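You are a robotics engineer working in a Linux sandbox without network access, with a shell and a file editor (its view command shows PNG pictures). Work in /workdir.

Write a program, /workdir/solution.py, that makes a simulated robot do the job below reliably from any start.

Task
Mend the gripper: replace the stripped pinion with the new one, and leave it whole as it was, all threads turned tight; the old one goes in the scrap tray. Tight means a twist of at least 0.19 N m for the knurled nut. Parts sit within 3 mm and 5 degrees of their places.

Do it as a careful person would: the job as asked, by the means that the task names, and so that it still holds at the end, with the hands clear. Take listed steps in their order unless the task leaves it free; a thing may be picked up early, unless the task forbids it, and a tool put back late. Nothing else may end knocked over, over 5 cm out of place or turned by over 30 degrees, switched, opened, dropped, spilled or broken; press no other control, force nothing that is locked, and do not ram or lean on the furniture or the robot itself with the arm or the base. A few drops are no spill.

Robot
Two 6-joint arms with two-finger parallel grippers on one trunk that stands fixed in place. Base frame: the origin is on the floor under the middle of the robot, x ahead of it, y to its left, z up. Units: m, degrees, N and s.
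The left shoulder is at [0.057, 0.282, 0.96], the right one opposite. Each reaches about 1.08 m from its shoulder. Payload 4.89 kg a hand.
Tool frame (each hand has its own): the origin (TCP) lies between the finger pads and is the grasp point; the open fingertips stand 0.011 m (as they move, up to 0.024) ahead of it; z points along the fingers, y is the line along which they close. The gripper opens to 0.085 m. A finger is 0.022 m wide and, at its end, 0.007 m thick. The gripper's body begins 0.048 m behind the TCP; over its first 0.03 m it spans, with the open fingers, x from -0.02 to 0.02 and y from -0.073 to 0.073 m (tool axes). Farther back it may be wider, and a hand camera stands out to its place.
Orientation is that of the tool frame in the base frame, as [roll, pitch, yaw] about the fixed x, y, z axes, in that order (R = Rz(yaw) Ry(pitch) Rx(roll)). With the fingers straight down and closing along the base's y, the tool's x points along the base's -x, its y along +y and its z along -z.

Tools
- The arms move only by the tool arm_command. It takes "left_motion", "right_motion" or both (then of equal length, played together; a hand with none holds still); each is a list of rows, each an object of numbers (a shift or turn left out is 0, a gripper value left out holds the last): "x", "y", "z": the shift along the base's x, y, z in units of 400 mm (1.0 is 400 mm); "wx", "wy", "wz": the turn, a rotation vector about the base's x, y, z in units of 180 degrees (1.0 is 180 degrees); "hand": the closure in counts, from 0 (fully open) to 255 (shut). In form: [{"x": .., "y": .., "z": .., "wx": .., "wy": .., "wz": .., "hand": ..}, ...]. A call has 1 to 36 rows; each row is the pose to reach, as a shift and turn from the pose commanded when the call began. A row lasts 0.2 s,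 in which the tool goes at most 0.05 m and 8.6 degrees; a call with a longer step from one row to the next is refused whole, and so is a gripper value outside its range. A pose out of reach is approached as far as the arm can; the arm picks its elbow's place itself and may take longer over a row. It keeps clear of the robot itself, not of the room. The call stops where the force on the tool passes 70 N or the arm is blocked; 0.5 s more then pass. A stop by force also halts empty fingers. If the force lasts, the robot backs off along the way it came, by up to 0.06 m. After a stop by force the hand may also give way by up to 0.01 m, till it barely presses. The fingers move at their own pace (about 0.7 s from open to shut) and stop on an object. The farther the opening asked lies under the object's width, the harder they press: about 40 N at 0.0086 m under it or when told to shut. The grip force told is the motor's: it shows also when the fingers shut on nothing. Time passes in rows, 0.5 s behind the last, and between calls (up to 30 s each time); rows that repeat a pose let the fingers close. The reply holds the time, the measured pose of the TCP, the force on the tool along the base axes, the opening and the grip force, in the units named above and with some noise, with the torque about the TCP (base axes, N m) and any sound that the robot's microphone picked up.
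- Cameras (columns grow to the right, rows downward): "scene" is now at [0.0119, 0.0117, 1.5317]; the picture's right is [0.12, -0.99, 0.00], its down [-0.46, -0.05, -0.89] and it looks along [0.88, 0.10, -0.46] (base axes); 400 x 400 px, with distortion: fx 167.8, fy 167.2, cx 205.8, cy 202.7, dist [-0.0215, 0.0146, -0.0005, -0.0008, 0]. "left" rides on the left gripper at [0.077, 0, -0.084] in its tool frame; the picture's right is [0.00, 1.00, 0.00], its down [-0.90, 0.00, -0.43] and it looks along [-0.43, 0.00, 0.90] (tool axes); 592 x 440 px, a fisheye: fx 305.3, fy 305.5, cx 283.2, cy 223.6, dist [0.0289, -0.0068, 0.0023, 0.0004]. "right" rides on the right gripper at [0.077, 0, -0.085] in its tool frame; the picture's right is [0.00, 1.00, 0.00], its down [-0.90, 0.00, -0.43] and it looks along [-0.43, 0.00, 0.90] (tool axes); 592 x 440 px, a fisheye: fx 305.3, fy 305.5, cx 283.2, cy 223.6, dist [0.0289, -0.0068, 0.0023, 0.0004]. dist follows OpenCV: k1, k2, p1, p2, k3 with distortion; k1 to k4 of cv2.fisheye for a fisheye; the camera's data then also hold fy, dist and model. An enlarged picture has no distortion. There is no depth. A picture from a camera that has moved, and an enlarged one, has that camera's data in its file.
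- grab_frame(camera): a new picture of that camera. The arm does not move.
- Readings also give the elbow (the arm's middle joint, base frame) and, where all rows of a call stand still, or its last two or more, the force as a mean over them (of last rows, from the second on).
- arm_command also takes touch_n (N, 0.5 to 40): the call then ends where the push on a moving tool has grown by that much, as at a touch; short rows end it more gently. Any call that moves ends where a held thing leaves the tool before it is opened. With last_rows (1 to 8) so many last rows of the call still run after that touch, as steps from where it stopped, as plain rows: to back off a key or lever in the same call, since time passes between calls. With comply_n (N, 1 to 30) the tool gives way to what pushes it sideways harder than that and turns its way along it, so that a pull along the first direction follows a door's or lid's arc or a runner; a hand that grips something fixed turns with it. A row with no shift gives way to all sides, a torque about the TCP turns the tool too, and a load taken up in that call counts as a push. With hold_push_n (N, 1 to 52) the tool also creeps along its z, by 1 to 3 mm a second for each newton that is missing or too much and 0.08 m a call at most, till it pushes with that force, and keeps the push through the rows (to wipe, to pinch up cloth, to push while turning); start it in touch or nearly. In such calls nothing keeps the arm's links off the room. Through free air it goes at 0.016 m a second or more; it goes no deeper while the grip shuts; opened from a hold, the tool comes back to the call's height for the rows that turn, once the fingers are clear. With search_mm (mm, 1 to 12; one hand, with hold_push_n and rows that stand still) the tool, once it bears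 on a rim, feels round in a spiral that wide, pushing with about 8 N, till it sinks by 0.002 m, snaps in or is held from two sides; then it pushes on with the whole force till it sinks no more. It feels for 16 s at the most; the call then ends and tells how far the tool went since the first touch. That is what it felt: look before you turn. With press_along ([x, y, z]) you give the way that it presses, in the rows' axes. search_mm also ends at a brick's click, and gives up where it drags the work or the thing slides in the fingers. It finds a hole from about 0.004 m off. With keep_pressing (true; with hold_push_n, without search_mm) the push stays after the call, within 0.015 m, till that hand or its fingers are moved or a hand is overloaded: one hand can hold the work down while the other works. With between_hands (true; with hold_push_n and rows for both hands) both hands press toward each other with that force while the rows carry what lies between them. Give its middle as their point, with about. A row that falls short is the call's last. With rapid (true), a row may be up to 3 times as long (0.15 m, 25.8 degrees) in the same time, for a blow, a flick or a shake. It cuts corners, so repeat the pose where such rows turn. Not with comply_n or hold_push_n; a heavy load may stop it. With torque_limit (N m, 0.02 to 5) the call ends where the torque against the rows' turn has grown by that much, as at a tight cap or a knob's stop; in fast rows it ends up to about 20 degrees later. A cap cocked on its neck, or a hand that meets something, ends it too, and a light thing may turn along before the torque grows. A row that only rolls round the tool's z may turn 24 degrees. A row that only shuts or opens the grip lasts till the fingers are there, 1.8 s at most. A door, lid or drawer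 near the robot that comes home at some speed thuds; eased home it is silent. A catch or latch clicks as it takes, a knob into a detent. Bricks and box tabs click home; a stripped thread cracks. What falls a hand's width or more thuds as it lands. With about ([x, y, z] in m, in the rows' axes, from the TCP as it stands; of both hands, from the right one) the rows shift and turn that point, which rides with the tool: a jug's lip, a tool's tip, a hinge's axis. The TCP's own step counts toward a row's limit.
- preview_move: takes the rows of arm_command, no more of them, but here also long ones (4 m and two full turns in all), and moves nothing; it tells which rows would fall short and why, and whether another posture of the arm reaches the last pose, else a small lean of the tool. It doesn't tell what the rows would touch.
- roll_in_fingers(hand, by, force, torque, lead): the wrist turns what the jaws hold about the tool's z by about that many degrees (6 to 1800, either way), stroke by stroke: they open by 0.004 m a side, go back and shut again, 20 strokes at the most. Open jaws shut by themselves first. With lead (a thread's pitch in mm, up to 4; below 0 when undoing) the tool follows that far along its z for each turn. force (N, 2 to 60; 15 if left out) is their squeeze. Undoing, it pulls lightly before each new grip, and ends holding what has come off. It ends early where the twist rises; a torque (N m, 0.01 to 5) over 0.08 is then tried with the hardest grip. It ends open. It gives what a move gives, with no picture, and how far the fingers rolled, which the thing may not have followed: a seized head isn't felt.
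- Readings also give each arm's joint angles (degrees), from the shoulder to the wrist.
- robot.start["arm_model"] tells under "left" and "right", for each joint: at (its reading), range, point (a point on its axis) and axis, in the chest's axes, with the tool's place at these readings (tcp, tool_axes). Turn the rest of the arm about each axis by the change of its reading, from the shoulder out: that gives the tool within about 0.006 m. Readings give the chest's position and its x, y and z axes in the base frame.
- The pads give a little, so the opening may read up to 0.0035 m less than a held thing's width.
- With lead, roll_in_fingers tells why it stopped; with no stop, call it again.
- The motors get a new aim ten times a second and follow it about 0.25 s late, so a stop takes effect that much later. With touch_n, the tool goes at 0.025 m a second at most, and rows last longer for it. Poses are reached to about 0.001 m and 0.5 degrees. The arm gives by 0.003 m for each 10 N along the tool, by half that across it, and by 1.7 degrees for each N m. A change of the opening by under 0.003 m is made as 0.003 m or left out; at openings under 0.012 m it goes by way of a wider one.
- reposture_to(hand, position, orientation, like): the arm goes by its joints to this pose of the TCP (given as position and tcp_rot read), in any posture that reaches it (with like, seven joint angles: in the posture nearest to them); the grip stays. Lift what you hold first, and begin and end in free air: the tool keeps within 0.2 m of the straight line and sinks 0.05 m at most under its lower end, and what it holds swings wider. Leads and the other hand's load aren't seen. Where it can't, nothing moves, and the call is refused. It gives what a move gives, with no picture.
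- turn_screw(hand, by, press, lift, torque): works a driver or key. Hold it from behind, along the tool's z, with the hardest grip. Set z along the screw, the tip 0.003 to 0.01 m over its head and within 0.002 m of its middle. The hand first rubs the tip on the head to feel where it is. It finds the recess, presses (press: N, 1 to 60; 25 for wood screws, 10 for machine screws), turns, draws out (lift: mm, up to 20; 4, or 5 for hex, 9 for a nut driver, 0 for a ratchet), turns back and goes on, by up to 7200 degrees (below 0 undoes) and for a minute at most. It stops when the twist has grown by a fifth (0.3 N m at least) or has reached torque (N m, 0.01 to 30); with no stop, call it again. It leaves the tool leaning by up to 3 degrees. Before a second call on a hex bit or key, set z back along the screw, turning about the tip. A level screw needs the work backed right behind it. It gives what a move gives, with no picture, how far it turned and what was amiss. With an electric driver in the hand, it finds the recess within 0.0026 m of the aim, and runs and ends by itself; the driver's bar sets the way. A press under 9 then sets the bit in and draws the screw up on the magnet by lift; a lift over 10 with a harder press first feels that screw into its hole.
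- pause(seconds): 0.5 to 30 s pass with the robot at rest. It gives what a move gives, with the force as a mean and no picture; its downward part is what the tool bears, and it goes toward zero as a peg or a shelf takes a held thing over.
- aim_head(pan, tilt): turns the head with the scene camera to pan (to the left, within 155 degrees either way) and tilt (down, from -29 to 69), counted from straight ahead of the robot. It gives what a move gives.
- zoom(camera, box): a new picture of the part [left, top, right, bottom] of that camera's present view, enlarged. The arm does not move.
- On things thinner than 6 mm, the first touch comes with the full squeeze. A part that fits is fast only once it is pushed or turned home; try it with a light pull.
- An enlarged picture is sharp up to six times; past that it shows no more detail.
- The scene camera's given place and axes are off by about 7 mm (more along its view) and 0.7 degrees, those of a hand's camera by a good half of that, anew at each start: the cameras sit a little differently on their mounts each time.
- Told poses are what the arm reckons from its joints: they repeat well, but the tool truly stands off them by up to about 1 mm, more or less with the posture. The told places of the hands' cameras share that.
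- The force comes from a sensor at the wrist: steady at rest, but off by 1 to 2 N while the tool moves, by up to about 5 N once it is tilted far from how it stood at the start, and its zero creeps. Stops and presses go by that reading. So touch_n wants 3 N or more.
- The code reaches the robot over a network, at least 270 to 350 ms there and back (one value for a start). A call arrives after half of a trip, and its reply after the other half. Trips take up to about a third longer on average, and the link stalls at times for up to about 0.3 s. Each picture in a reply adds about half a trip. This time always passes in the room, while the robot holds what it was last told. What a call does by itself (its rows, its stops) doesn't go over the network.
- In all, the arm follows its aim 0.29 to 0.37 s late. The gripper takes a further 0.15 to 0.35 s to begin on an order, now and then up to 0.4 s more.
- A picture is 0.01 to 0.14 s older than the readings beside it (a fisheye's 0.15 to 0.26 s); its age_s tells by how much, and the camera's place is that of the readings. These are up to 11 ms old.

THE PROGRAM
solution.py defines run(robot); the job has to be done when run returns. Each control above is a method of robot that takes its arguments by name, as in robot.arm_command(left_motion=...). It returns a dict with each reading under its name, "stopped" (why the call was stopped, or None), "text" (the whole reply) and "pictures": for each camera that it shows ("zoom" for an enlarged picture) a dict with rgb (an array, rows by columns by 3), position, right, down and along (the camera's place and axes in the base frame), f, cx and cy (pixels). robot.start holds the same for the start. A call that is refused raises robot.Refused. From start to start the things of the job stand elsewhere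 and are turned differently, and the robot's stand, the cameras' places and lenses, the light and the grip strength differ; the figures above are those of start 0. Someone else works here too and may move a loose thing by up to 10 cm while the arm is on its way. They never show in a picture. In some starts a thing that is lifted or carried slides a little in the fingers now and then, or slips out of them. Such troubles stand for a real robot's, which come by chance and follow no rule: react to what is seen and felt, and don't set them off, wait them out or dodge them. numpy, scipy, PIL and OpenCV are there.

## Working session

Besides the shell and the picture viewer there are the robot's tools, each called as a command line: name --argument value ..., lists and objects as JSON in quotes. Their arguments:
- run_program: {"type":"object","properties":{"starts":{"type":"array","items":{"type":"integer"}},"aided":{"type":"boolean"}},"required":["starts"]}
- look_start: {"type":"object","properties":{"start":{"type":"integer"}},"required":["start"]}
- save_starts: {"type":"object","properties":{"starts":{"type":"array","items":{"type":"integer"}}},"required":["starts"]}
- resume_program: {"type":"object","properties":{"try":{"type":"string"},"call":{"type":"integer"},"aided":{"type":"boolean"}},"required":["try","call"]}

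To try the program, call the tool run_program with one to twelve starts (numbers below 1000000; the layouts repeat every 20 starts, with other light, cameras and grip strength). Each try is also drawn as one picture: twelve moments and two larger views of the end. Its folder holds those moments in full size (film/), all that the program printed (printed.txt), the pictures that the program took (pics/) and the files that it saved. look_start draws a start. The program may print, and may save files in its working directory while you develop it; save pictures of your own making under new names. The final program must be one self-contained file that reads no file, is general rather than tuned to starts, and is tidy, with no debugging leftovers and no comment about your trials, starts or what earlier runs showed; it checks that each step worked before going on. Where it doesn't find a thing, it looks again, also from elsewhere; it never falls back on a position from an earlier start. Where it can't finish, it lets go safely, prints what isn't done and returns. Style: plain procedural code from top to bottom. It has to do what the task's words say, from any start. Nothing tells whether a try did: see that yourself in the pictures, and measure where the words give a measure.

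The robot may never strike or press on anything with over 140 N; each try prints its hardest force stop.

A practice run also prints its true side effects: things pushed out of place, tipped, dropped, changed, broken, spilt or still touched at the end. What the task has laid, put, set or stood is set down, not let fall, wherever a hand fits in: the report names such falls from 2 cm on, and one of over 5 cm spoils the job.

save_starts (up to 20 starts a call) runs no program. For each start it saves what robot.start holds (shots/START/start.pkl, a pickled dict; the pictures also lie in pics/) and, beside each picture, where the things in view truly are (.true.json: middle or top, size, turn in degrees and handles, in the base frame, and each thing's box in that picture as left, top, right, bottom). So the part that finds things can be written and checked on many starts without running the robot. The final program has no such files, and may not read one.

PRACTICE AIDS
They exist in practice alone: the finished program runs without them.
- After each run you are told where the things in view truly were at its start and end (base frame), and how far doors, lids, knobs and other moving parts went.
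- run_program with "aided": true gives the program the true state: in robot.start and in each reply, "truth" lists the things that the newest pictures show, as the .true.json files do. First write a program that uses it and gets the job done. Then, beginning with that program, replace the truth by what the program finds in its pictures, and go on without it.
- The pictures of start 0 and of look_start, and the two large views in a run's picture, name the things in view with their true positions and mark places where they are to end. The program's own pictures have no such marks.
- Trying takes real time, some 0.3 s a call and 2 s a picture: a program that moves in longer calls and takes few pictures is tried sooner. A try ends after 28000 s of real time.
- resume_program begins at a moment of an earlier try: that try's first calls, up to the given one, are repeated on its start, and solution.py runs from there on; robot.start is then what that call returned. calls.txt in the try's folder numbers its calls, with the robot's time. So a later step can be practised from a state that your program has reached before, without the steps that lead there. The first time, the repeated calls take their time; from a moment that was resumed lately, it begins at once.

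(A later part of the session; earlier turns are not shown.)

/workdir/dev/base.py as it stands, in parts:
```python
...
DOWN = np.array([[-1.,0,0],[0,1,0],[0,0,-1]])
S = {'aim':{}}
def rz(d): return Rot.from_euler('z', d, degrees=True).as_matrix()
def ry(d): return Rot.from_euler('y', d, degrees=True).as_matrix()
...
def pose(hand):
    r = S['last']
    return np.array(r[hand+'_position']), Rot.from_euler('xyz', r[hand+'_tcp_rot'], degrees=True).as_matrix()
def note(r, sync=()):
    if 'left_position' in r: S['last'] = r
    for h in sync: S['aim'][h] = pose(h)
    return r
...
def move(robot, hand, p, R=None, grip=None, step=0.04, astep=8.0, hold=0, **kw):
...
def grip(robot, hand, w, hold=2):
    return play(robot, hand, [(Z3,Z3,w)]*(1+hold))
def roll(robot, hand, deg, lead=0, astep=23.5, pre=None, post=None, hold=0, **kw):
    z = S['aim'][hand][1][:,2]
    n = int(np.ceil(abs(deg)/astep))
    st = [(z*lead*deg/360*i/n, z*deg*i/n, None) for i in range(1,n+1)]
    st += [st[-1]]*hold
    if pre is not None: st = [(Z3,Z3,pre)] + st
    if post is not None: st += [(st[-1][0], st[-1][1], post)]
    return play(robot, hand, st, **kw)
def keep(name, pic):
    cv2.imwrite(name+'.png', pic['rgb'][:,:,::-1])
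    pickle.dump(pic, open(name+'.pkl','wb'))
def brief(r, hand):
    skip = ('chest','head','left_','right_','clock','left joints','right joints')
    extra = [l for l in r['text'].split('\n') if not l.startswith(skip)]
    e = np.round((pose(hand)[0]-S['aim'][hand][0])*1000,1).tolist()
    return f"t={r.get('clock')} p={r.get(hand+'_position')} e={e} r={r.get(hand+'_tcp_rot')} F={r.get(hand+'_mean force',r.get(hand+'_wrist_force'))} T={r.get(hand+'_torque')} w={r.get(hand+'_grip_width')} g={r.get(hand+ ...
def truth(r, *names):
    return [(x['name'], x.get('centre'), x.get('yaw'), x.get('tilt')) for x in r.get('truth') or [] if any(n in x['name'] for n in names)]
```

View /tmp/a.png

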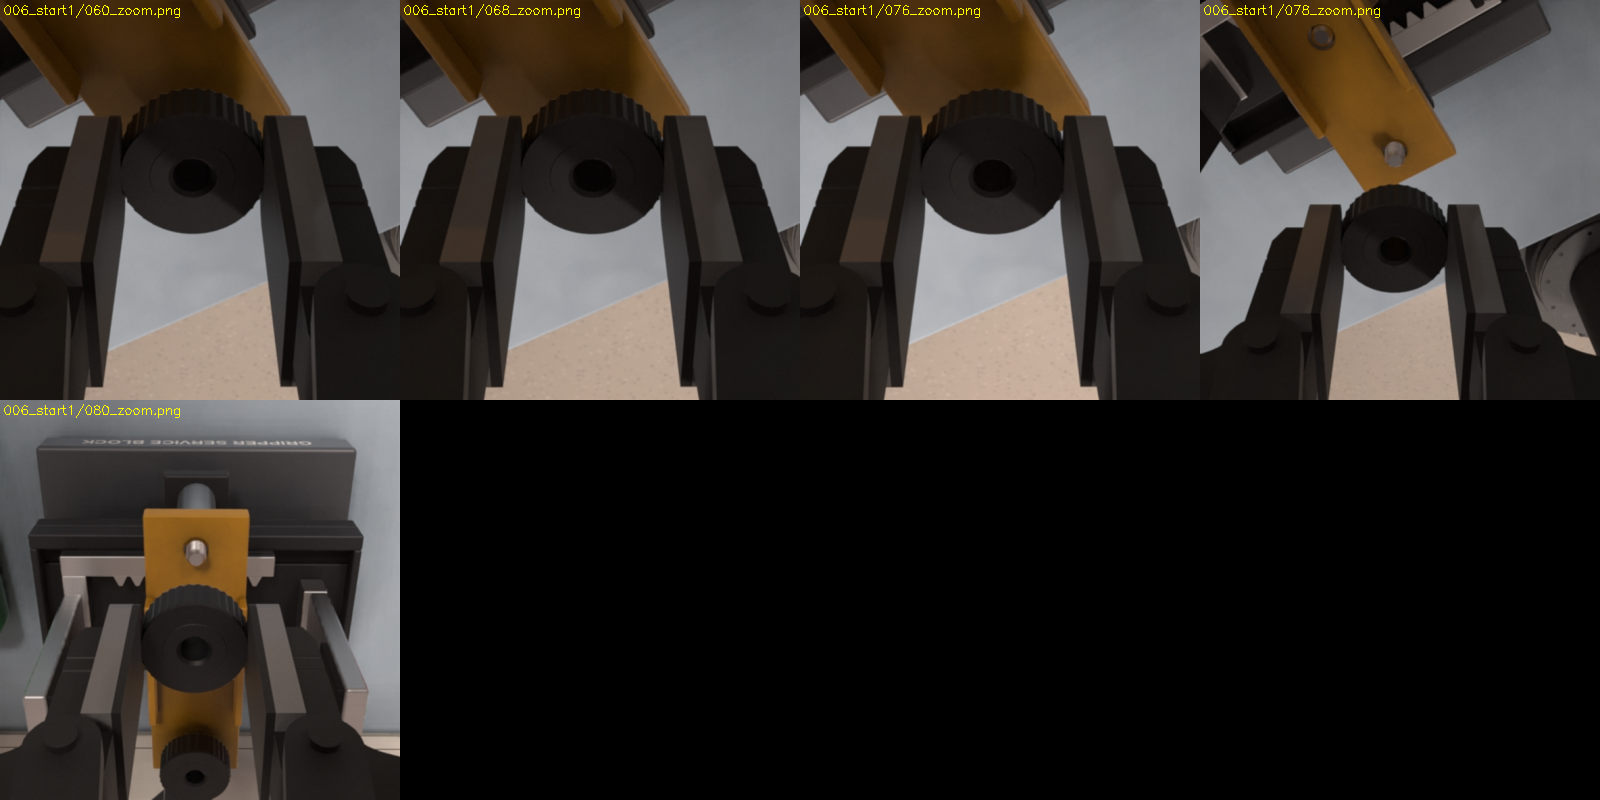

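```bash
cd /workdir; cat >> dev/base.py <<'E'
TIP = 0.0236
UP = np.array([0,0,1.])
def frame(yaw, tilt=0): return rz(yaw)@ry(-tilt)@DOWN
def tipof(hand):
    p,R = pose(hand); return p+TIP*R[:,2]
def aimtip(hand):
    p,R = S['aim'][hand]; return p+TIP*R[:,2]
def go(robot, hand, tip, R=None, **kw):
    if R is None: R = S['aim'][hand][1]
    return move(robot, hand, np.array(tip)-TIP*R[:,2], R, **kw)
def elbow(hand, tip, R):
    s = 1 if hand=='left' else -1
    z = R[:,2]
    w = np.array(tip)-(TIP+0.242)*z-np.array([0.06,0.42*s,0.96])
    a = np.arctan2(w[1],w[0])+s*np.arcsin(0.134/np.hypot(*w[:2]))
    u = np.array([np.cos(a),np.sin(a),0]); n = np.cross(UP,u)
    k = np.cross(z,n); k/=np.linalg.norm(k)
    w = w-0.1*k
    c = ((w@u)**2+w[2]**2-0.425**2-0.392**2)/(2*0.425*0.392)
    return np.degrees(np.arccos(min(c,1)))
def lean(hand, tip, yaw, bend=14):
    for t in np.arange(0,45,0.5):
        if elbow(hand,tip,frame(yaw,t))>=bend: return t
    return 45
def bearing(hand, p):
    return np.degrees(np.arctan2(p[1]-(0.42 if hand=='left' else -0.42), p[0]-0.06))
def look(robot, hand, point, radius, tag):
    p,R = pose(hand)
    c = (np.array(point)-p)@R-np.array([0.077,0,-0.0845])
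    v = np.array([c[1], c@[-0.9026,0,-0.4305], c@[-0.4305,0,0.9026]])
    th = np.arctan2(np.hypot(*v[:2]),v[2]); d = v[:2]/max(np.hypot(*v[:2]),1e-9)
    cam = robot.start['pictures'][hand]
    uv = np.array([cam['cx'],cam['cy']])+cam['f']*th*(1+0.0289*th*th)*d
    h = float(np.clip(cam['f']*radius/np.linalg.norm(v),49,215))
    uv = np.clip(uv,[h,h],[592-h,440-h])
    r = robot.zoom(camera=hand, box=[int(uv[0]-h),int(uv[1]-h),int(uv[0]-h)+int(2*h),int(uv[1]-h)+int(2*h)])
    pic = dict(r['pictures']['zoom']); pic['tool']=pose(hand); pic['truth']=r.get('truth'); pic['width']=S['last'][hand+'_grip_width']; pic['point']=np.array(point)
    S['n']=S.get('n',0)+1
    rgb=pic.pop('rgb'); cv2.imwrite(f"v{S['n']:02d}_{tag}.png", rgb[:,:,::-1]); pickle.dump(pic,open(f"v{S['n']:02d}_{tag}.pkl",'wb')); pic['rgb']=rgb
    print('   look',S['n'],tag,truth(r,'nut','rack','pinion','collar','bracket'))
    return pic
E
cat > dev/e5.py <<'E'
def run(robot):
    note(robot.start, ['left','right'])
    def P(tag, r): print(tag, brief(r,H)); return r
    T = {t['name']:np.array(t.get('centre',t.get('top'))) for t in robot.start['truth']}
    G = T['shaft bracket']*[1,1,0]
    H = 'left' if G[1]>-0.02 else 'right'
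    O = 'right' if H=='left' else 'left'
    s = 1 if H=='left' else -1
    robot.aim_head(pan=0, tilt=42)
    z = robot.zoom(camera='scene', box=[140,140,270,270]); keep('head', z['pictures']['zoom'])
    move(robot,O,[0.45,-0.5*s,1.1],DOWN)
    def j6(): return S['last'][H+'_joint angles'][6]*s
    def wind(to, **kw): return roll(robot,H,j6()-to,**kw)
    at = lambda x,y,z: G+[x,y,z]
    P('over', go(robot,H,at(-0.02,0,0.90),frame(0),hold=1))
    look(robot,H,at(0,0,0.82),0.075,'cal0')
    for k,a in enumerate((90,80,-260)):
        P('roll',roll(robot,H,a*s,hold=1)); look(robot,H,at(0,0,0.82),0.075,f'cal{k+1}')
    roll(robot,H,90*s)
    P('over', go(robot,H,at(-0.06,0.03,0.87),frame(0),hold=1))
    look(robot,H,at(0,0,0.82),0.075,'cal4')
    studs=[]; tilts=[]
    parks=[at(-0.10,0.10,0.74),at(-0.10,0.15,0.74)]
    for i,dx in enumerate((-0.041,0.041)):
        c = at(dx,0,0.837)
        yaw = bearing(H,c); tilt = lean(H,c+[0,0,0.012],yaw); R=frame(yaw,tilt)
        print('nut',i,yaw,tilt)
        P('over',go(robot,H,c+[-0.01*i,0,0.03],R,grip=0.014))
        P('near',go(robot,H,c+[0,0,0.006],R))
        r=P('touch',go(robot,H,c+[0,0,-0.002],R,step=0.003,hold=2)); print('tip z',tipof(H))
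        P('up',go(robot,H,c+[0,0,0.004],R))
        grip(robot,H,0.036,0)
        c = c+[0,0,-0.0055+0.027*np.sin(np.radians(tilt))*0.7]
        P('down',go(robot,H,c,R,step=0.006))
        look(robot,H,c,0.028,f'nut{i}_pre')
        P('grip',grip(robot,H,0.0,1)); t1=tipof(H); print('tip',t1)
        P('break',roll(robot,H,-20,astep=5,post=0.032))
        P('r90',roll(robot,H,110))
        P('grip',grip(robot,H,0.022,1)); t2=tipof(H); print('tip',t2)
        a=rz(yaw)[:,1]; b=rz(yaw)[:,0]
        c = c+a*((t1-c)@a)+b*((t2-c)@b); print('centre',c)
        grip(robot,H,0.032,0)
        go(robot,H,c)
        turned=20; 
        for k in range(9):
            P('back',wind(-168))
            if k==2: go(robot,H,aimtip(H)-[0,0,0.001])
            P('undo',roll(robot,H,-336,lead=0.001,pre=0.0225 if tilt>0 else 0.021,post=0.032))
            turned+=336
            if turned>2250: break
        wind(-168) if False else None
        n=S['aim'][H][1]; back=Rot.from_matrix(R@n.T).as_rotvec(degrees=True)@n[:,2]
        P('home',roll(robot,H,back%360))
        P('deep',go(robot,H,[c[0],c[1],0.8345],R))
        P('grip',grip(robot,H,0.0,0))
        P('pull',go(robot,H,[c[0],c[1],0.8365],R,hold=2))
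        P('lift',go(robot,H,[c[0],c[1],0.848],R,step=0.006))
        P('lift',go(robot,H,[c[0]-0.01*i,c[1],0.868],R,step=0.02))
        look(robot,H,aimtip(H),0.03,f'nut{i}_held')
        studs.append(c*[1,1,0]); tilts.append((yaw,tilt))
        go(robot,H,parks[i]+[0,0,0.128],frame(0,tilt))
        go(robot,H,parks[i]+[0,0,0.015])
        P('set',go(robot,H,parks[i]+[0,0,0.004],step=0.004,hold=2))
        grip(robot,H,0.036,0)
        go(robot,H,parks[i]+[0,0,0.045],frame(0),hold=1)
        look(robot,H,parks[i]+[0,0,0.007],0.035,f'nut{i}_parked')
        go(robot,H,parks[i]+[0,0,0.13])
    C=(studs[0]+studs[1])/2
    go(robot,H,C+[0,0,0.87],frame(0),grip=0.042,hold=1)
    look(robot,H,C+[0,0,0.82],0.065,'bracket_on')
    P('down',go(robot,H,C+[0,0,0.819],step=0.02))
    P('grip',grip(robot,H,0.0,1))
    look(robot,H,C+[0,0,0.82],0.06,'bracket_held')
    P('lift',go(robot,H,C+[0,0,0.839],step=0.004))
    P('lift',go(robot,H,C+[0,0,0.875],step=0.02))
    pb=at(-0.10,0.225,0.74)
    go(robot,H,pb+[0,0,0.135],frame(-90))
    look(robot,H,aimtip(H),0.06,'bracket_carried')
    go(robot,H,pb+[0,0,0.012])
    P('set',go(robot,H,pb+[0,0,0.001],step=0.004,hold=2))
    grip(robot,H,0.044,0)
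    go(robot,H,pb+[0,0,0.06],hold=1)
    look(robot,H,pb,0.07,'bracket_parked')
    go(robot,H,pb+[0,0,0.135])
    go(robot,H,C+[0,0,0.875],frame(-90),grip=0.030,hold=1)
    look(robot,H,C+[0,0,0.80],0.06,'collar_on')
    P('down',go(robot,H,C+[0,0,0.8075],step=0.02))
    look(robot,H,C+[0,0,0.805],0.03,'collar_pre')
    P('grip',grip(robot,H,0.0,1))
    P('lift',go(robot,H,C+[0,0,0.83],step=0.005))
    P('lift',go(robot,H,C+[0,0,0.875],step=0.02,hold=1))
    look(robot,H,aimtip(H),0.03,'collar_held')
    pc=at(-0.10,0.05,0.74)
    go(robot,H,pc+[0,0,0.135],frame(0))
    go(robot,H,pc+[0,0,0.012])
    P('set',go(robot,H,pc+[0,0,0.0015],step=0.004,hold=2))
    grip(robot,H,0.030,0)
    go(robot,H,pc+[0,0,0.045],hold=1)
    look(robot,H,pc+[0,0,0.006],0.035,'collar_parked')
    go(robot,H,pc+[0,0,0.135])
    go(robot,H,C+[0,-0.03,0.875],frame(-90),hold=1)
    look(robot,H,C+[0,0,0.795],0.04,'old_on')
    go(robot,H,C+[0,0,0.875])
    P('down',go(robot,H,C+[0,0,0.797],step=0.02))
    look(robot,H,C+[0,0,0.80],0.03,'old_pre')
    P('grip',grip(robot,H,0.0,1))
    P('lift',go(robot,H,C+[0,0,0.812],step=0.004))
    P('lift',go(robot,H,C+[0,0,0.88],step=0.012,hold=1))
    look(robot,H,aimtip(H),0.03,'old_held')
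    look(robot,H,C+[0,0,0.795],0.05,'empty')
    ps=at(-0.01,0.18,0.744)
    t=lean(H,ps+[0,0,0.06],bearing(H,ps))
    go(robot,H,ps+[-0.03,-0.03,0.136],frame(0))
    go(robot,H,ps+[0,0,0.04],frame(bearing(H,ps),t))
    P('set',go(robot,H,ps+[0,0,0.010],step=0.005,touch_n=4))
    grip(robot,H,0.036,0)
    go(robot,H,ps+[0,0,0.06],hold=1)
    look(robot,H,ps,0.08,'scrap')
    go(robot,H,ps+[-0.05,-0.03,0.14],frame(0))
    go(robot,H,C+[-0.03,0,0.88],frame(0),hold=1)
    look(robot,H,C+[0,0,0.80],0.06,'empty2')
    print('STUDS',studs,tilts,S['aim'])
E
cat dev/base.py dev/e5.py > solution.py
```

```text
(no output)
```

run_program --starts '[1,0,13,7]' --aided true

```text
start 1: the program ran to its end; ended at 317 s after 147 calls; force stops 0; side effects: none; picture: runs/007_start1/film.png
truly, at the start (base frame, m): rack jaw middle [0.784, 0.06, 0.817], turned -90.0 degrees; rack jaw middle [0.77, 0.04, 0.817], turned 90.0 degrees; new pinion middle [0.766, -0.104, 0.754], turned -86.0 degrees; shaft bracket middle [0.777, 0.05, 0.823], turned -90.0 degrees; knurled nut middle [0.736, 0.05, 0.83], turned -90.0 degrees; knurled nut middle [0.818, 0.05, 0.83], turned -90.0 degrees; stripped pinion middle [0.777, 0.049, 0.795], turned 0.0 degrees; grip scrap top [0.777, 0.24, 0.744], turned -90.0 degrees; motor driver middle [0.722, 0.425, 0.758], turned -90.0 degrees; range sensor middle [0.792, 0.38, 0.763], turned -90.0 degrees; scrap tray middle [0.777, 0.24, 0.749], turned -90.0 degrees; control board middle [0.737, 0.495, 0.758], turned -90.0 degrees; planet gear middle [0.727, -0.267, 0.755], turned -90.0 degrees; beacon middle [0.807, 0.47, 0.762], turned -90.0 degrees; rover wheel middle [0.882, 0.377, 0.756], turned -90.0 degrees; module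 board middle [0.807, 0.47, 0.744], turned -90.0 degrees
truly, at the end (base frame, m): rack jaw middle [0.784, 0.06, 0.817], turned -90.0 degrees; rack jaw middle [0.77, 0.04, 0.817], turned 90.0 degrees; new pinion middle [0.766, -0.104, 0.754], turned -86.0 degrees; brass collar middle [0.677, 0.1, 0.745], turned 0.0 degrees; shaft bracket middle [0.678, 0.274, 0.746], turned 180.0 degrees; knurled nut middle [0.678, 0.15, 0.747], turned 146.0 degrees; knurled nut middle [0.677, 0.199, 0.747], turned 127.0 degrees; stripped pinion middle [0.768, 0.23, 0.754], turned 75.0 degrees; grip scrap top [0.777, 0.24, 0.744], turned -90.0 degrees; gripper body middle [0.777, 0.05, 0.785], turned -90.0 degrees; spares tray middle [0.766, -0.104, 0.749], turned -86.0 degrees; leaflet middle [0.985, 0.095, 0.873], turned -90.0 degrees; scrap tray middle [0.777, 0.24, 0.749], turned -90.0 degrees; planet gear middle [0.727, -0.267, 0.755], turned -90.0 degrees; planet gear middle [0.807, -0.267, 0.755], turned -90.0 degrees; range sensor middle [0.792, 0.38, 0.763], turned -90.0 degrees
], 90.0, 1), ('new pinion', [0.766, -0.104, 0.754], -86.0, 0), ('shaft bracket', [0.678, 0.274, 0.746], 180.0, 0), ('knurled nut', [0.678, 0.15, 0.747], 146.0, 0), ('knurled nut', [0.677, 0.199, 0.747], 127.0, 0), ('stripped pinion', [0.777, 0.049, 0.878], 0.0, 0)]
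   look 23 empty [('rack jaw', [0.784, 0.06, 0.817], -90.0, 1), ('rack jaw', [0.77, 0.04, 0.817], 90.0, 1), ('new pinion', [0.766, -0.104, 0.754], -86.0, 0), ('shaft bracket', [0.678, 0.274, 0.746], 180.0, 0), ('knurled nut', [0.678, 0.15, 0.747], 146.0, 0), ('knurled nut', [0.677, 0.199, 0.747], 127.0, 0), ('stripped pinion', [0.777, 0.049, 0.878], 0.0, 0)]
set t=308.6 p=[0.7672, 0.2299, 0.7799] e=[0.0, 0.0, 0.0] r=[-180.0, 0.1, 164.9] F=[0.0, -0.4, 0.7] T=[0.03, -0.03, 0.01] w=0.0179 g=43.0 j3,6=[80.8, -10.6] stop=stopped in row 7 (left hand): the force on the tool changed by as much as was asked; the commanded pose now lies on the row's line, as far along as the tool got ["stopped in row 7 (left hand): the force on the tool changed by as much as was asked; the commanded pose now lies on the row's line, as far along as the tool got"]
   look 24 scrap [('rack jaw', [0.784, 0.06, 0.817], -90.0, 1), ('rack jaw', [0.77, 0.04, 0.817], 90.0, 1), ('new pinion', [0.766, -0.104, 0.754], -86.0, 0), ('shaft bracket', [0.678, 0.274, 0.746], 180.0, 0), ('knurled nut', [0.678, 0.15, 0.747], 146.0, 0), ('knurled nut', [0.677, 0.199, 0.747], 127.0, 0), ('stripped pinion', [0.768, 0.23, 0.754], 75.0, 0)]
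   look 25 empty2 [('rack jaw', [0.784, 0.06, 0.817], -90.0, 1), ('rack jaw', [0.77, 0.04, 0.817], 90.0, 1), ('new pinion', [0.766, -0.104, 0.754], -86.0, 0), ('shaft bracket', [0.678, 0.274, 0.746], 180.0, 0), ('knurled nut', [0.678, 0.15, 0.747], 146.0, 0), ('knurled nut', [0.677, 0.199, 0.747], 127.0, 0), ('stripped pinion', [0.768, 0.23, 0.754], 75.0, 0)]
STUDS [array([0.73578364, 0.05015591, 0.        ]), array([0.81786254, 0.0501123 , 0.        ])] [(np.float64(-28.693531367613225), np.float64(0.0)), (np.float64(-26.018236373702962), np.float64(0.0))] {'left': (array([0.74682309, 0.0501341 , 0.9036    ]), array([[-1.00000000e+00,  3.16205087e-19,  1.57594364e-19],
       [-3.16205087e-19,  1.00000000e+00,  3.25069771e-20],
       [ 1.57594364e-19, -3.25069771e-20, -1.00000000e+00]])), 'right': (array([ 0.45, -0.5 ,  1.1 ]), array([[-1.00000000e+00,  0.00000000e+00,  6.01615578e-49],
       [ 0.00000000e+00,  1.00000000e+00,  0.00000000e+00],
       [ 6.01615578e-49,  0.00000000e+00, -1.00000000e+00]]))}

start 0: the program ran to its end; ended at 316 s after 147 calls; force stops 0; side effects: none; picture: runs/007_start0/film.png
truly, at the start (base frame, m): rack jaw middle [0.884, 0.06, 0.817], turned -90.0 degrees; rack jaw middle [0.87, 0.04, 0.817], turned 90.0 degrees; new pinion middle [0.811, -0.096, 0.754], turned -94.0 degrees; shaft bracket middle [0.877, 0.05, 0.823], turned -90.0 degrees; knurled nut middle [0.918, 0.05, 0.83], turned -90.0 degrees; grip scrap top [0.877, 0.24, 0.744], turned -90.0 degrees; spares tray middle [0.811, -0.096, 0.749], turned -94.0 degrees; planet gear middle [0.827, -0.267, 0.755], turned -90.0 degrees; motor driver middle [0.822, 0.425, 0.758], turned -90.0 degrees
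truly, at the end (base frame, m): rack jaw middle [0.884, 0.06, 0.817], turned -90.0 degrees; rack jaw middle [0.87, 0.04, 0.817], turned 90.0 degrees; new pinion middle [0.811, -0.096, 0.754], turned -94.0 degrees; brass collar middle [0.777, 0.1, 0.745], turned -25.0 degrees; shaft bracket middle [0.777, 0.275, 0.746], turned -180.0 degrees; knurled nut middle [0.778, 0.15, 0.747], turned 130.0 degrees; knurled nut middle [0.777, 0.2, 0.747], turned 77.0 degrees; stripped pinion middle [0.867, 0.231, 0.754], turned 102.0 degrees; grip scrap top [0.877, 0.24, 0.744], turned -90.0 degrees; gripper body middle [0.877, 0.05, 0.785], turned -90.0 degrees; spares tray middle [0.811, -0.096, 0.749], turned -94.0 degrees; leaflet middle [1.073, 0.017, 0.873], turned -86.0 degrees; scrap tray middle [0.877, 0.24, 0.749], turned -90.0 degrees; planet gear middle [0.827, -0.267, 0.755], turned -90.0 degrees; planet gear middle [0.907, -0.267, 0.755], turned -90.0 degrees; range sensor middle [0.892, 0.38, 0.763], turned -90.0 degrees
3 p=[0.8775, 0.0492, 0.9037] e=[0.5, -0.6, 0.1] r=[-179.8, 0.1, 90.0] F=[0.1, 0.0, -0.3] T=[0.0, 0.0, -0.02] w=0.0168 g=39.8 j3,6=[15.4, -74.2] stop=None []
   look 22 old_held [('rack jaw', [0.884, 0.06, 0.817], -90.0, 1), ('rack jaw', [0.87, 0.04, 0.817], 90.0, 1), ('new pinion', [0.811, -0.096, 0.754], -94.0, 0), ('shaft bracket', [0.777, 0.275, 0.746], -180.0, 0), ('knurled nut', [0.777, 0.2, 0.747], 77.0, 0), ('stripped pinion', [0.878, 0.05, 0.879], 26.0, 2)]
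   look 23 empty [('rack jaw', [0.884, 0.06, 0.817], -90.0, 1), ('rack jaw', [0.87, 0.04, 0.817], 90.0, 1), ('new pinion', [0.811, -0.096, 0.754], -94.0, 0), ('shaft bracket', [0.777, 0.275, 0.746], -180.0, 0), ('knurled nut', [0.777, 0.2, 0.747], 77.0, 0), ('stripped pinion', [0.878, 0.05, 0.879], 26.0, 2)]
set t=308.0 p=[0.8674, 0.2299, 0.7794] e=[0.0, 0.0, 0.0] r=[-180.0, -0.2, 166.8] F=[-0.2, -0.1, 0.8] T=[0.01, -0.05, 0.0] w=0.0168 g=39.9 j3,6=[55.8, -9.2] stop=stopped in row 7 (left hand): the force on the tool changed by as much as was asked; the commanded pose now lies on the row's line, as far along as the tool got ["stopped in row 7 (left hand): the force on the tool changed by as much as was asked; the commanded pose now lies on the row's line, as far along as the tool got"]
   look 24 scrap [('rack jaw', [0.884, 0.06, 0.817], -90.0, 1), ('rack jaw', [0.87, 0.04, 0.817], 90.0, 1), ('new pinion', [0.811, -0.096, 0.754], -94.0, 0), ('shaft bracket', [0.777, 0.275, 0.746], -180.0, 0), ('knurled nut', [0.777, 0.2, 0.747], 77.0, 0), ('stripped pinion', [0.867, 0.231, 0.754], 102.0, 0)]
   look 25 empty2 [('rack jaw', [0.884, 0.06, 0.817], -90.0, 1), ('rack jaw', [0.87, 0.04, 0.817], 90.0, 1), ('new pinion', [0.811, -0.096, 0.754], -94.0, 0), ('shaft bracket', [0.777, 0.275, 0.746], -180.0, 0), ('knurled nut', [0.777, 0.2, 0.747], 77.0, 0)]
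STUDS [array([0.83585477, 0.04981488, 0.        ]), array([0.91812683, 0.04984102, 0.        ])] [(np.float64(-25.491998679963494), np.float64(0.0)), (np.float64(-23.32741723193836), np.float64(6.0))] {'left': (array([0.8469908 , 0.04982795, 0.9036    ]), array([[-1.00000000e+00, -3.30015771e-17, -1.36462923e-19],
       [ 3.30015771e-17,  1.00000000e+00,  8.45398456e-20],
       [-1.36462923e-19, -8.45398456e-20, -1.00000000e+00]])), 'right': (array([ 0.45, -0.5 ,  1.1 ]), array([[-1.00000000e+00, -2.30690373e-22, -4.70329093e-19],
       [-1.47766812e-22,  1.00000000e+00,  1.59610422e-19],
       [ 1.57121489e-19,  3.41596562e-20, -1.00000000e+00]]))}

start 13: the program ran to its end; ended at 310 s after 147 calls; force stops 0; side effects: none; picture: runs/007_start13/film.png
truly, at the start (base frame, m): rack jaw middle [0.884, -0.09, 0.817], turned -90.0 degrees; rack jaw middle [0.87, -0.11, 0.817], turned 90.0 degrees; new pinion middle [0.866, -0.259, 0.754], turned -99.0 degrees; shaft bracket middle [0.877, -0.1, 0.823], turned -90.0 degrees; knurled nut middle [0.836, -0.1, 0.83], turned -90.0 degrees; stripped pinion middle [0.877, -0.101, 0.795], turned 0.0 degrees; grip scrap top [0.877, 0.09, 0.744], turned -90.0 degrees; planet gear middle [0.827, -0.417, 0.755], turned -90.0 degrees; motor driver middle [0.822, 0.275, 0.758], turned -90.0 degrees; control board middle [0.837, 0.345, 0.758], turned -90.0 degrees; spares tray middle [0.866, -0.259, 0.749], turned -99.0 degrees; planet gear middle [0.907, -0.417, 0.755], turned -90.0 degrees; range sensor middle [0.892, 0.23, 0.763], turned -90.0 degrees; scrap tray middle [0.877, 0.09, 0.749], turned -90.0 degrees; hand knob middle [0.82, -0.615, 0.758], turned 0.0 degrees; battery pack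 middle [0.842, 0.42, 0.758], turned -90.0 degrees
truly, at the end (base frame, m): rack jaw middle [0.884, -0.09, 0.817], turned -90.0 degrees; rack jaw middle [0.87, -0.11, 0.817], turned 90.0 degrees; new pinion middle [0.866, -0.259, 0.754], turned -99.0 degrees; brass collar middle [0.777, -0.05, 0.745], turned 0.0 degrees; shaft bracket middle [0.777, 0.125, 0.746], turned -180.0 degrees; knurled nut middle [0.777, 0.0, 0.747], turned 82.0 degrees; knurled nut middle [0.778, 0.05, 0.747], turned 53.0 degrees; stripped pinion middle [0.869, 0.082, 0.754], turned 122.0 degrees; grip scrap top [0.877, 0.09, 0.744], turned -90.0 degrees; gripper body middle [0.877, -0.1, 0.785], turned -90.0 degrees; spares tray middle [0.866, -0.259, 0.749], turned -99.0 degrees; leaflet middle [1.074, -0.049, 0.873], turned -93.0 degrees; scrap tray middle [0.877, 0.09, 0.749], turned -90.0 degrees; planet gear middle [0.827, -0.417, 0.755], turned -90.0 degrees; planet gear middle [0.907, -0.417, 0.755], turned -90.0 degrees; range sensor middle [0.892, 0.23, 0.763], turned -90.0 degrees
8 g=42.7 j3,6=[30.1, 102.5] stop=None []
   look 22 old_held [('rack jaw', [0.884, -0.09, 0.817], -90.0, 1), ('rack jaw', [0.87, -0.11, 0.817], 90.0, 1), ('new pinion', [0.866, -0.259, 0.754], -99.0, 0), ('shaft bracket', [0.777, 0.125, 0.746], -180.0, 0), ('knurled nut', [0.777, 0.0, 0.747], 82.0, 0), ('stripped pinion', [0.877, -0.102, 0.878], 0.0, 0)]
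   look 23 empty [('rack jaw', [0.884, -0.09, 0.817], -90.0, 1), ('rack jaw', [0.87, -0.11, 0.817], 90.0, 1), ('new pinion', [0.866, -0.259, 0.754], -99.0, 0), ('shaft bracket', [0.777, 0.125, 0.746], -180.0, 0), ('knurled nut', [0.777, 0.0, 0.747], 82.0, 0), ('stripped pinion', [0.877, -0.102, 0.878], 0.0, 0)]
set t=301.6 p=[0.8639, 0.0788, 0.7812] e=[0.0, 0.0, 0.0] r=[-179.9, 8.0, -148.4] F=[-0.4, 0.1, 1.5] T=[-0.01, -0.05, 0.0] w=0.018 g=42.7 j3,6=[19.8, -8.1] stop=stopped in row 7 (right hand): the force on the tool changed by as much as was asked; the commanded pose now lies on the row's line, as far along as the tool got ["stopped in row 7 (right hand): the force on the tool changed by as much as was asked; the commanded pose now lies on the row's line, as far along as the tool got"]
   look 24 scrap [('rack jaw', [0.884, -0.09, 0.817], -90.0, 1), ('rack jaw', [0.87, -0.11, 0.817], 90.0, 1), ('new pinion', [0.866, -0.259, 0.754], -99.0, 0), ('shaft bracket', [0.777, 0.125, 0.746], -180.0, 0), ('knurled nut', [0.777, 0.0, 0.747], 82.0, 0), ('knurled nut', [0.778, 0.05, 0.747], 53.0, 0), ('stripped pinion', [0.869, 0.082, 0.754], 122.0, 0)]
   look 25 empty2 [('rack jaw', [0.884, -0.09, 0.817], -90.0, 1), ('rack jaw', [0.87, -0.11, 0.817], 90.0, 1), ('new pinion', [0.866, -0.259, 0.754], -99.0, 0), ('shaft bracket', [0.777, 0.125, 0.746], -180.0, 0), ('knurled nut', [0.777, 0.0, 0.747], 82.0, 0), ('stripped pinion', [0.869, 0.082, 0.754], 122.0, 0)]
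STUDS [array([ 0.8360212 , -0.09994339,  0.        ]), array([ 0.91798815, -0.09988828,  0.        ])] [(np.float64(22.40983737149326), np.float64(0.0)), (np.float64(20.45352220615321), np.float64(2.0))] {'left': (array([0.45, 0.5 , 1.1 ]), array([[-1.00000000e+00,  0.00000000e+00, -6.01615578e-49],
       [ 0.00000000e+00,  1.00000000e+00,  0.00000000e+00],
       [-6.01615578e-49,  0.00000000e+00, -1.00000000e+00]])), 'right': (array([ 0.84700468, -0.09991583,  0.9036    ]), array([[-1.00000000e+00, -2.54113916e-17, -3.22981511e-18],
       [ 2.54113916e-17,  1.00000000e+00,  1.04391905e-17],
       [-3.22981511e-18, -1.04391905e-17, -1.00000000e+00]]))}

start 7: the program ran to its end; ended at 316 s after 147 calls; force stops 0; side effects: none; picture: runs/007_start7/film.png
truly, at the start (base frame, m): rack jaw middle [0.834, -0.04, 0.817], turned -90.0 degrees; rack jaw middle [0.82, -0.06, 0.817], turned 90.0 degrees; new pinion middle [0.821, -0.228, 0.754], turned -106.0 degrees; shaft bracket middle [0.827, -0.05, 0.823], turned -90.0 degrees; knurled nut middle [0.786, -0.05, 0.83], turned -90.0 degrees; knurled nut middle [0.868, -0.05, 0.83], turned -90.0 degrees; stripped pinion middle [0.827, -0.051, 0.795], turned 0.0 degrees; grip scrap top [0.827, 0.14, 0.744], turned -90.0 degrees; planet gear middle [0.777, -0.367, 0.755], turned -90.0 degrees; planet gear middle [0.857, -0.367, 0.755], turned -90.0 degrees; spares tray middle [0.821, -0.228, 0.749], turned -106.0 degrees; ring gear board middle [0.857, -0.465, 0.744], turned -90.0 degrees; planet gear middle [0.937, -0.367, 0.755], turned -90.0 degrees; hand knob middle [0.77, -0.565, 0.758], turned 0.0 degrees; ring gear middle [0.885, -0.512, 0.755], turned -90.0 degrees; gripper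 body middle [0.827, -0.05, 0.785], turned -90.0 degrees
truly, at the end (base frame, m): rack jaw middle [0.834, -0.039, 0.817], turned -90.0 degrees; rack jaw middle [0.82, -0.06, 0.817], turned 90.0 degrees; new pinion middle [0.821, -0.228, 0.754], turned -106.0 degrees; brass collar middle [0.727, 0.0, 0.745], turned 0.0 degrees; shaft bracket middle [0.727, 0.175, 0.746], turned 180.0 degrees; knurled nut middle [0.727, 0.05, 0.747], turned 73.0 degrees; knurled nut middle [0.727, 0.1, 0.747], turned 79.0 degrees; stripped pinion middle [0.818, 0.13, 0.754], turned 126.0 degrees; grip scrap top [0.827, 0.14, 0.744], turned -90.0 degrees; gripper body middle [0.827, -0.05, 0.785], turned -90.0 degrees; spares tray middle [0.821, -0.228, 0.749], turned -106.0 degrees; scrap tray middle [0.827, 0.14, 0.749], turned -90.0 degrees; leaflet middle [1.041, -0.041, 0.873], turned -95.0 degrees; planet gear middle [0.777, -0.367, 0.755], turned -90.0 degrees; planet gear middle [0.857, -0.367, 0.755], turned -90.0 degrees; range sensor middle [0.842, 0.28, 0.763], turned -90.0 degrees
0.0, 1), ('new pinion', [0.821, -0.228, 0.754], -106.0, 0), ('shaft bracket', [0.727, 0.175, 0.746], 180.0, 0), ('knurled nut', [0.727, 0.05, 0.747], 73.0, 0), ('knurled nut', [0.727, 0.1, 0.747], 79.0, 0), ('stripped pinion', [0.827, -0.051, 0.878], 0.0, 0)]
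   look 23 empty [('rack jaw', [0.834, -0.039, 0.817], -90.0, 1), ('rack jaw', [0.82, -0.06, 0.817], 90.0, 1), ('new pinion', [0.821, -0.228, 0.754], -106.0, 0), ('shaft bracket', [0.727, 0.175, 0.746], 180.0, 0), ('knurled nut', [0.727, 0.05, 0.747], 73.0, 0), ('knurled nut', [0.727, 0.1, 0.747], 79.0, 0), ('stripped pinion', [0.827, -0.051, 0.878], 0.0, 0)]
set t=307.2 p=[0.8156, 0.1288, 0.7805] e=[0.0, 0.0, 0.0] r=[179.9, 4.9, -143.9] F=[0.1, -0.1, 0.7] T=[0.02, -0.01, 0.0] w=0.018 g=43.5 j3,6=[19.6, -8.5] stop=stopped in row 7 (right hand): the force on the tool changed by as much as was asked; the commanded pose now lies on the row's line, as far along as the tool got ["stopped in row 7 (right hand): the force on the tool changed by as much as was asked; the commanded pose now lies on the row's line, as far along as the tool got"]
   look 24 scrap [('rack jaw', [0.834, -0.039, 0.817], -90.0, 1), ('rack jaw', [0.82, -0.06, 0.817], 90.0, 1), ('new pinion', [0.821, -0.228, 0.754], -106.0, 0), ('shaft bracket', [0.727, 0.175, 0.746], 180.0, 0), ('knurled nut', [0.727, 0.05, 0.747], 73.0, 0), ('knurled nut', [0.727, 0.1, 0.747], 79.0, 0), ('stripped pinion', [0.818, 0.13, 0.754], 126.0, 0)]
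   look 25 empty2 [('rack jaw', [0.834, -0.039, 0.817], -90.0, 1), ('rack jaw', [0.82, -0.06, 0.817], 90.0, 1), ('new pinion', [0.821, -0.228, 0.754], -106.0, 0), ('shaft bracket', [0.727, 0.175, 0.746], 180.0, 0), ('knurled nut', [0.727, 0.05, 0.747], 73.0, 0), ('knurled nut', [0.727, 0.1, 0.747], 79.0, 0), ('stripped pinion', [0.818, 0.13, 0.754], 126.0, 0)]
STUDS [array([ 0.78588199, -0.04995854,  0.        ]), array([ 0.86797877, -0.04987381,  0.        ])] [(np.float64(27.005295483959156), np.float64(0.0)), (np.float64(24.604028249707188), np.float64(0.0))] {'left': (array([0.45, 0.5 , 1.1 ]), array([[-1.00000000e+00, -2.52995307e-19, -1.81071115e-35],
       [-1.80685232e-19,  1.00000000e+00,  2.46519033e-32],
       [-2.57108237e-35,  2.46519033e-32, -1.00000000e+00]])), 'right': (array([ 0.79693038, -0.04991618,  0.9036    ]), array([[-1.00000000e+00,  6.92787181e-17,  2.72626063e-18],
       [-6.92787181e-17,  1.00000000e+00,  8.59569350e-18],
       [ 2.72626063e-18, -8.59569350e-18, -1.00000000e+00]]))}
```

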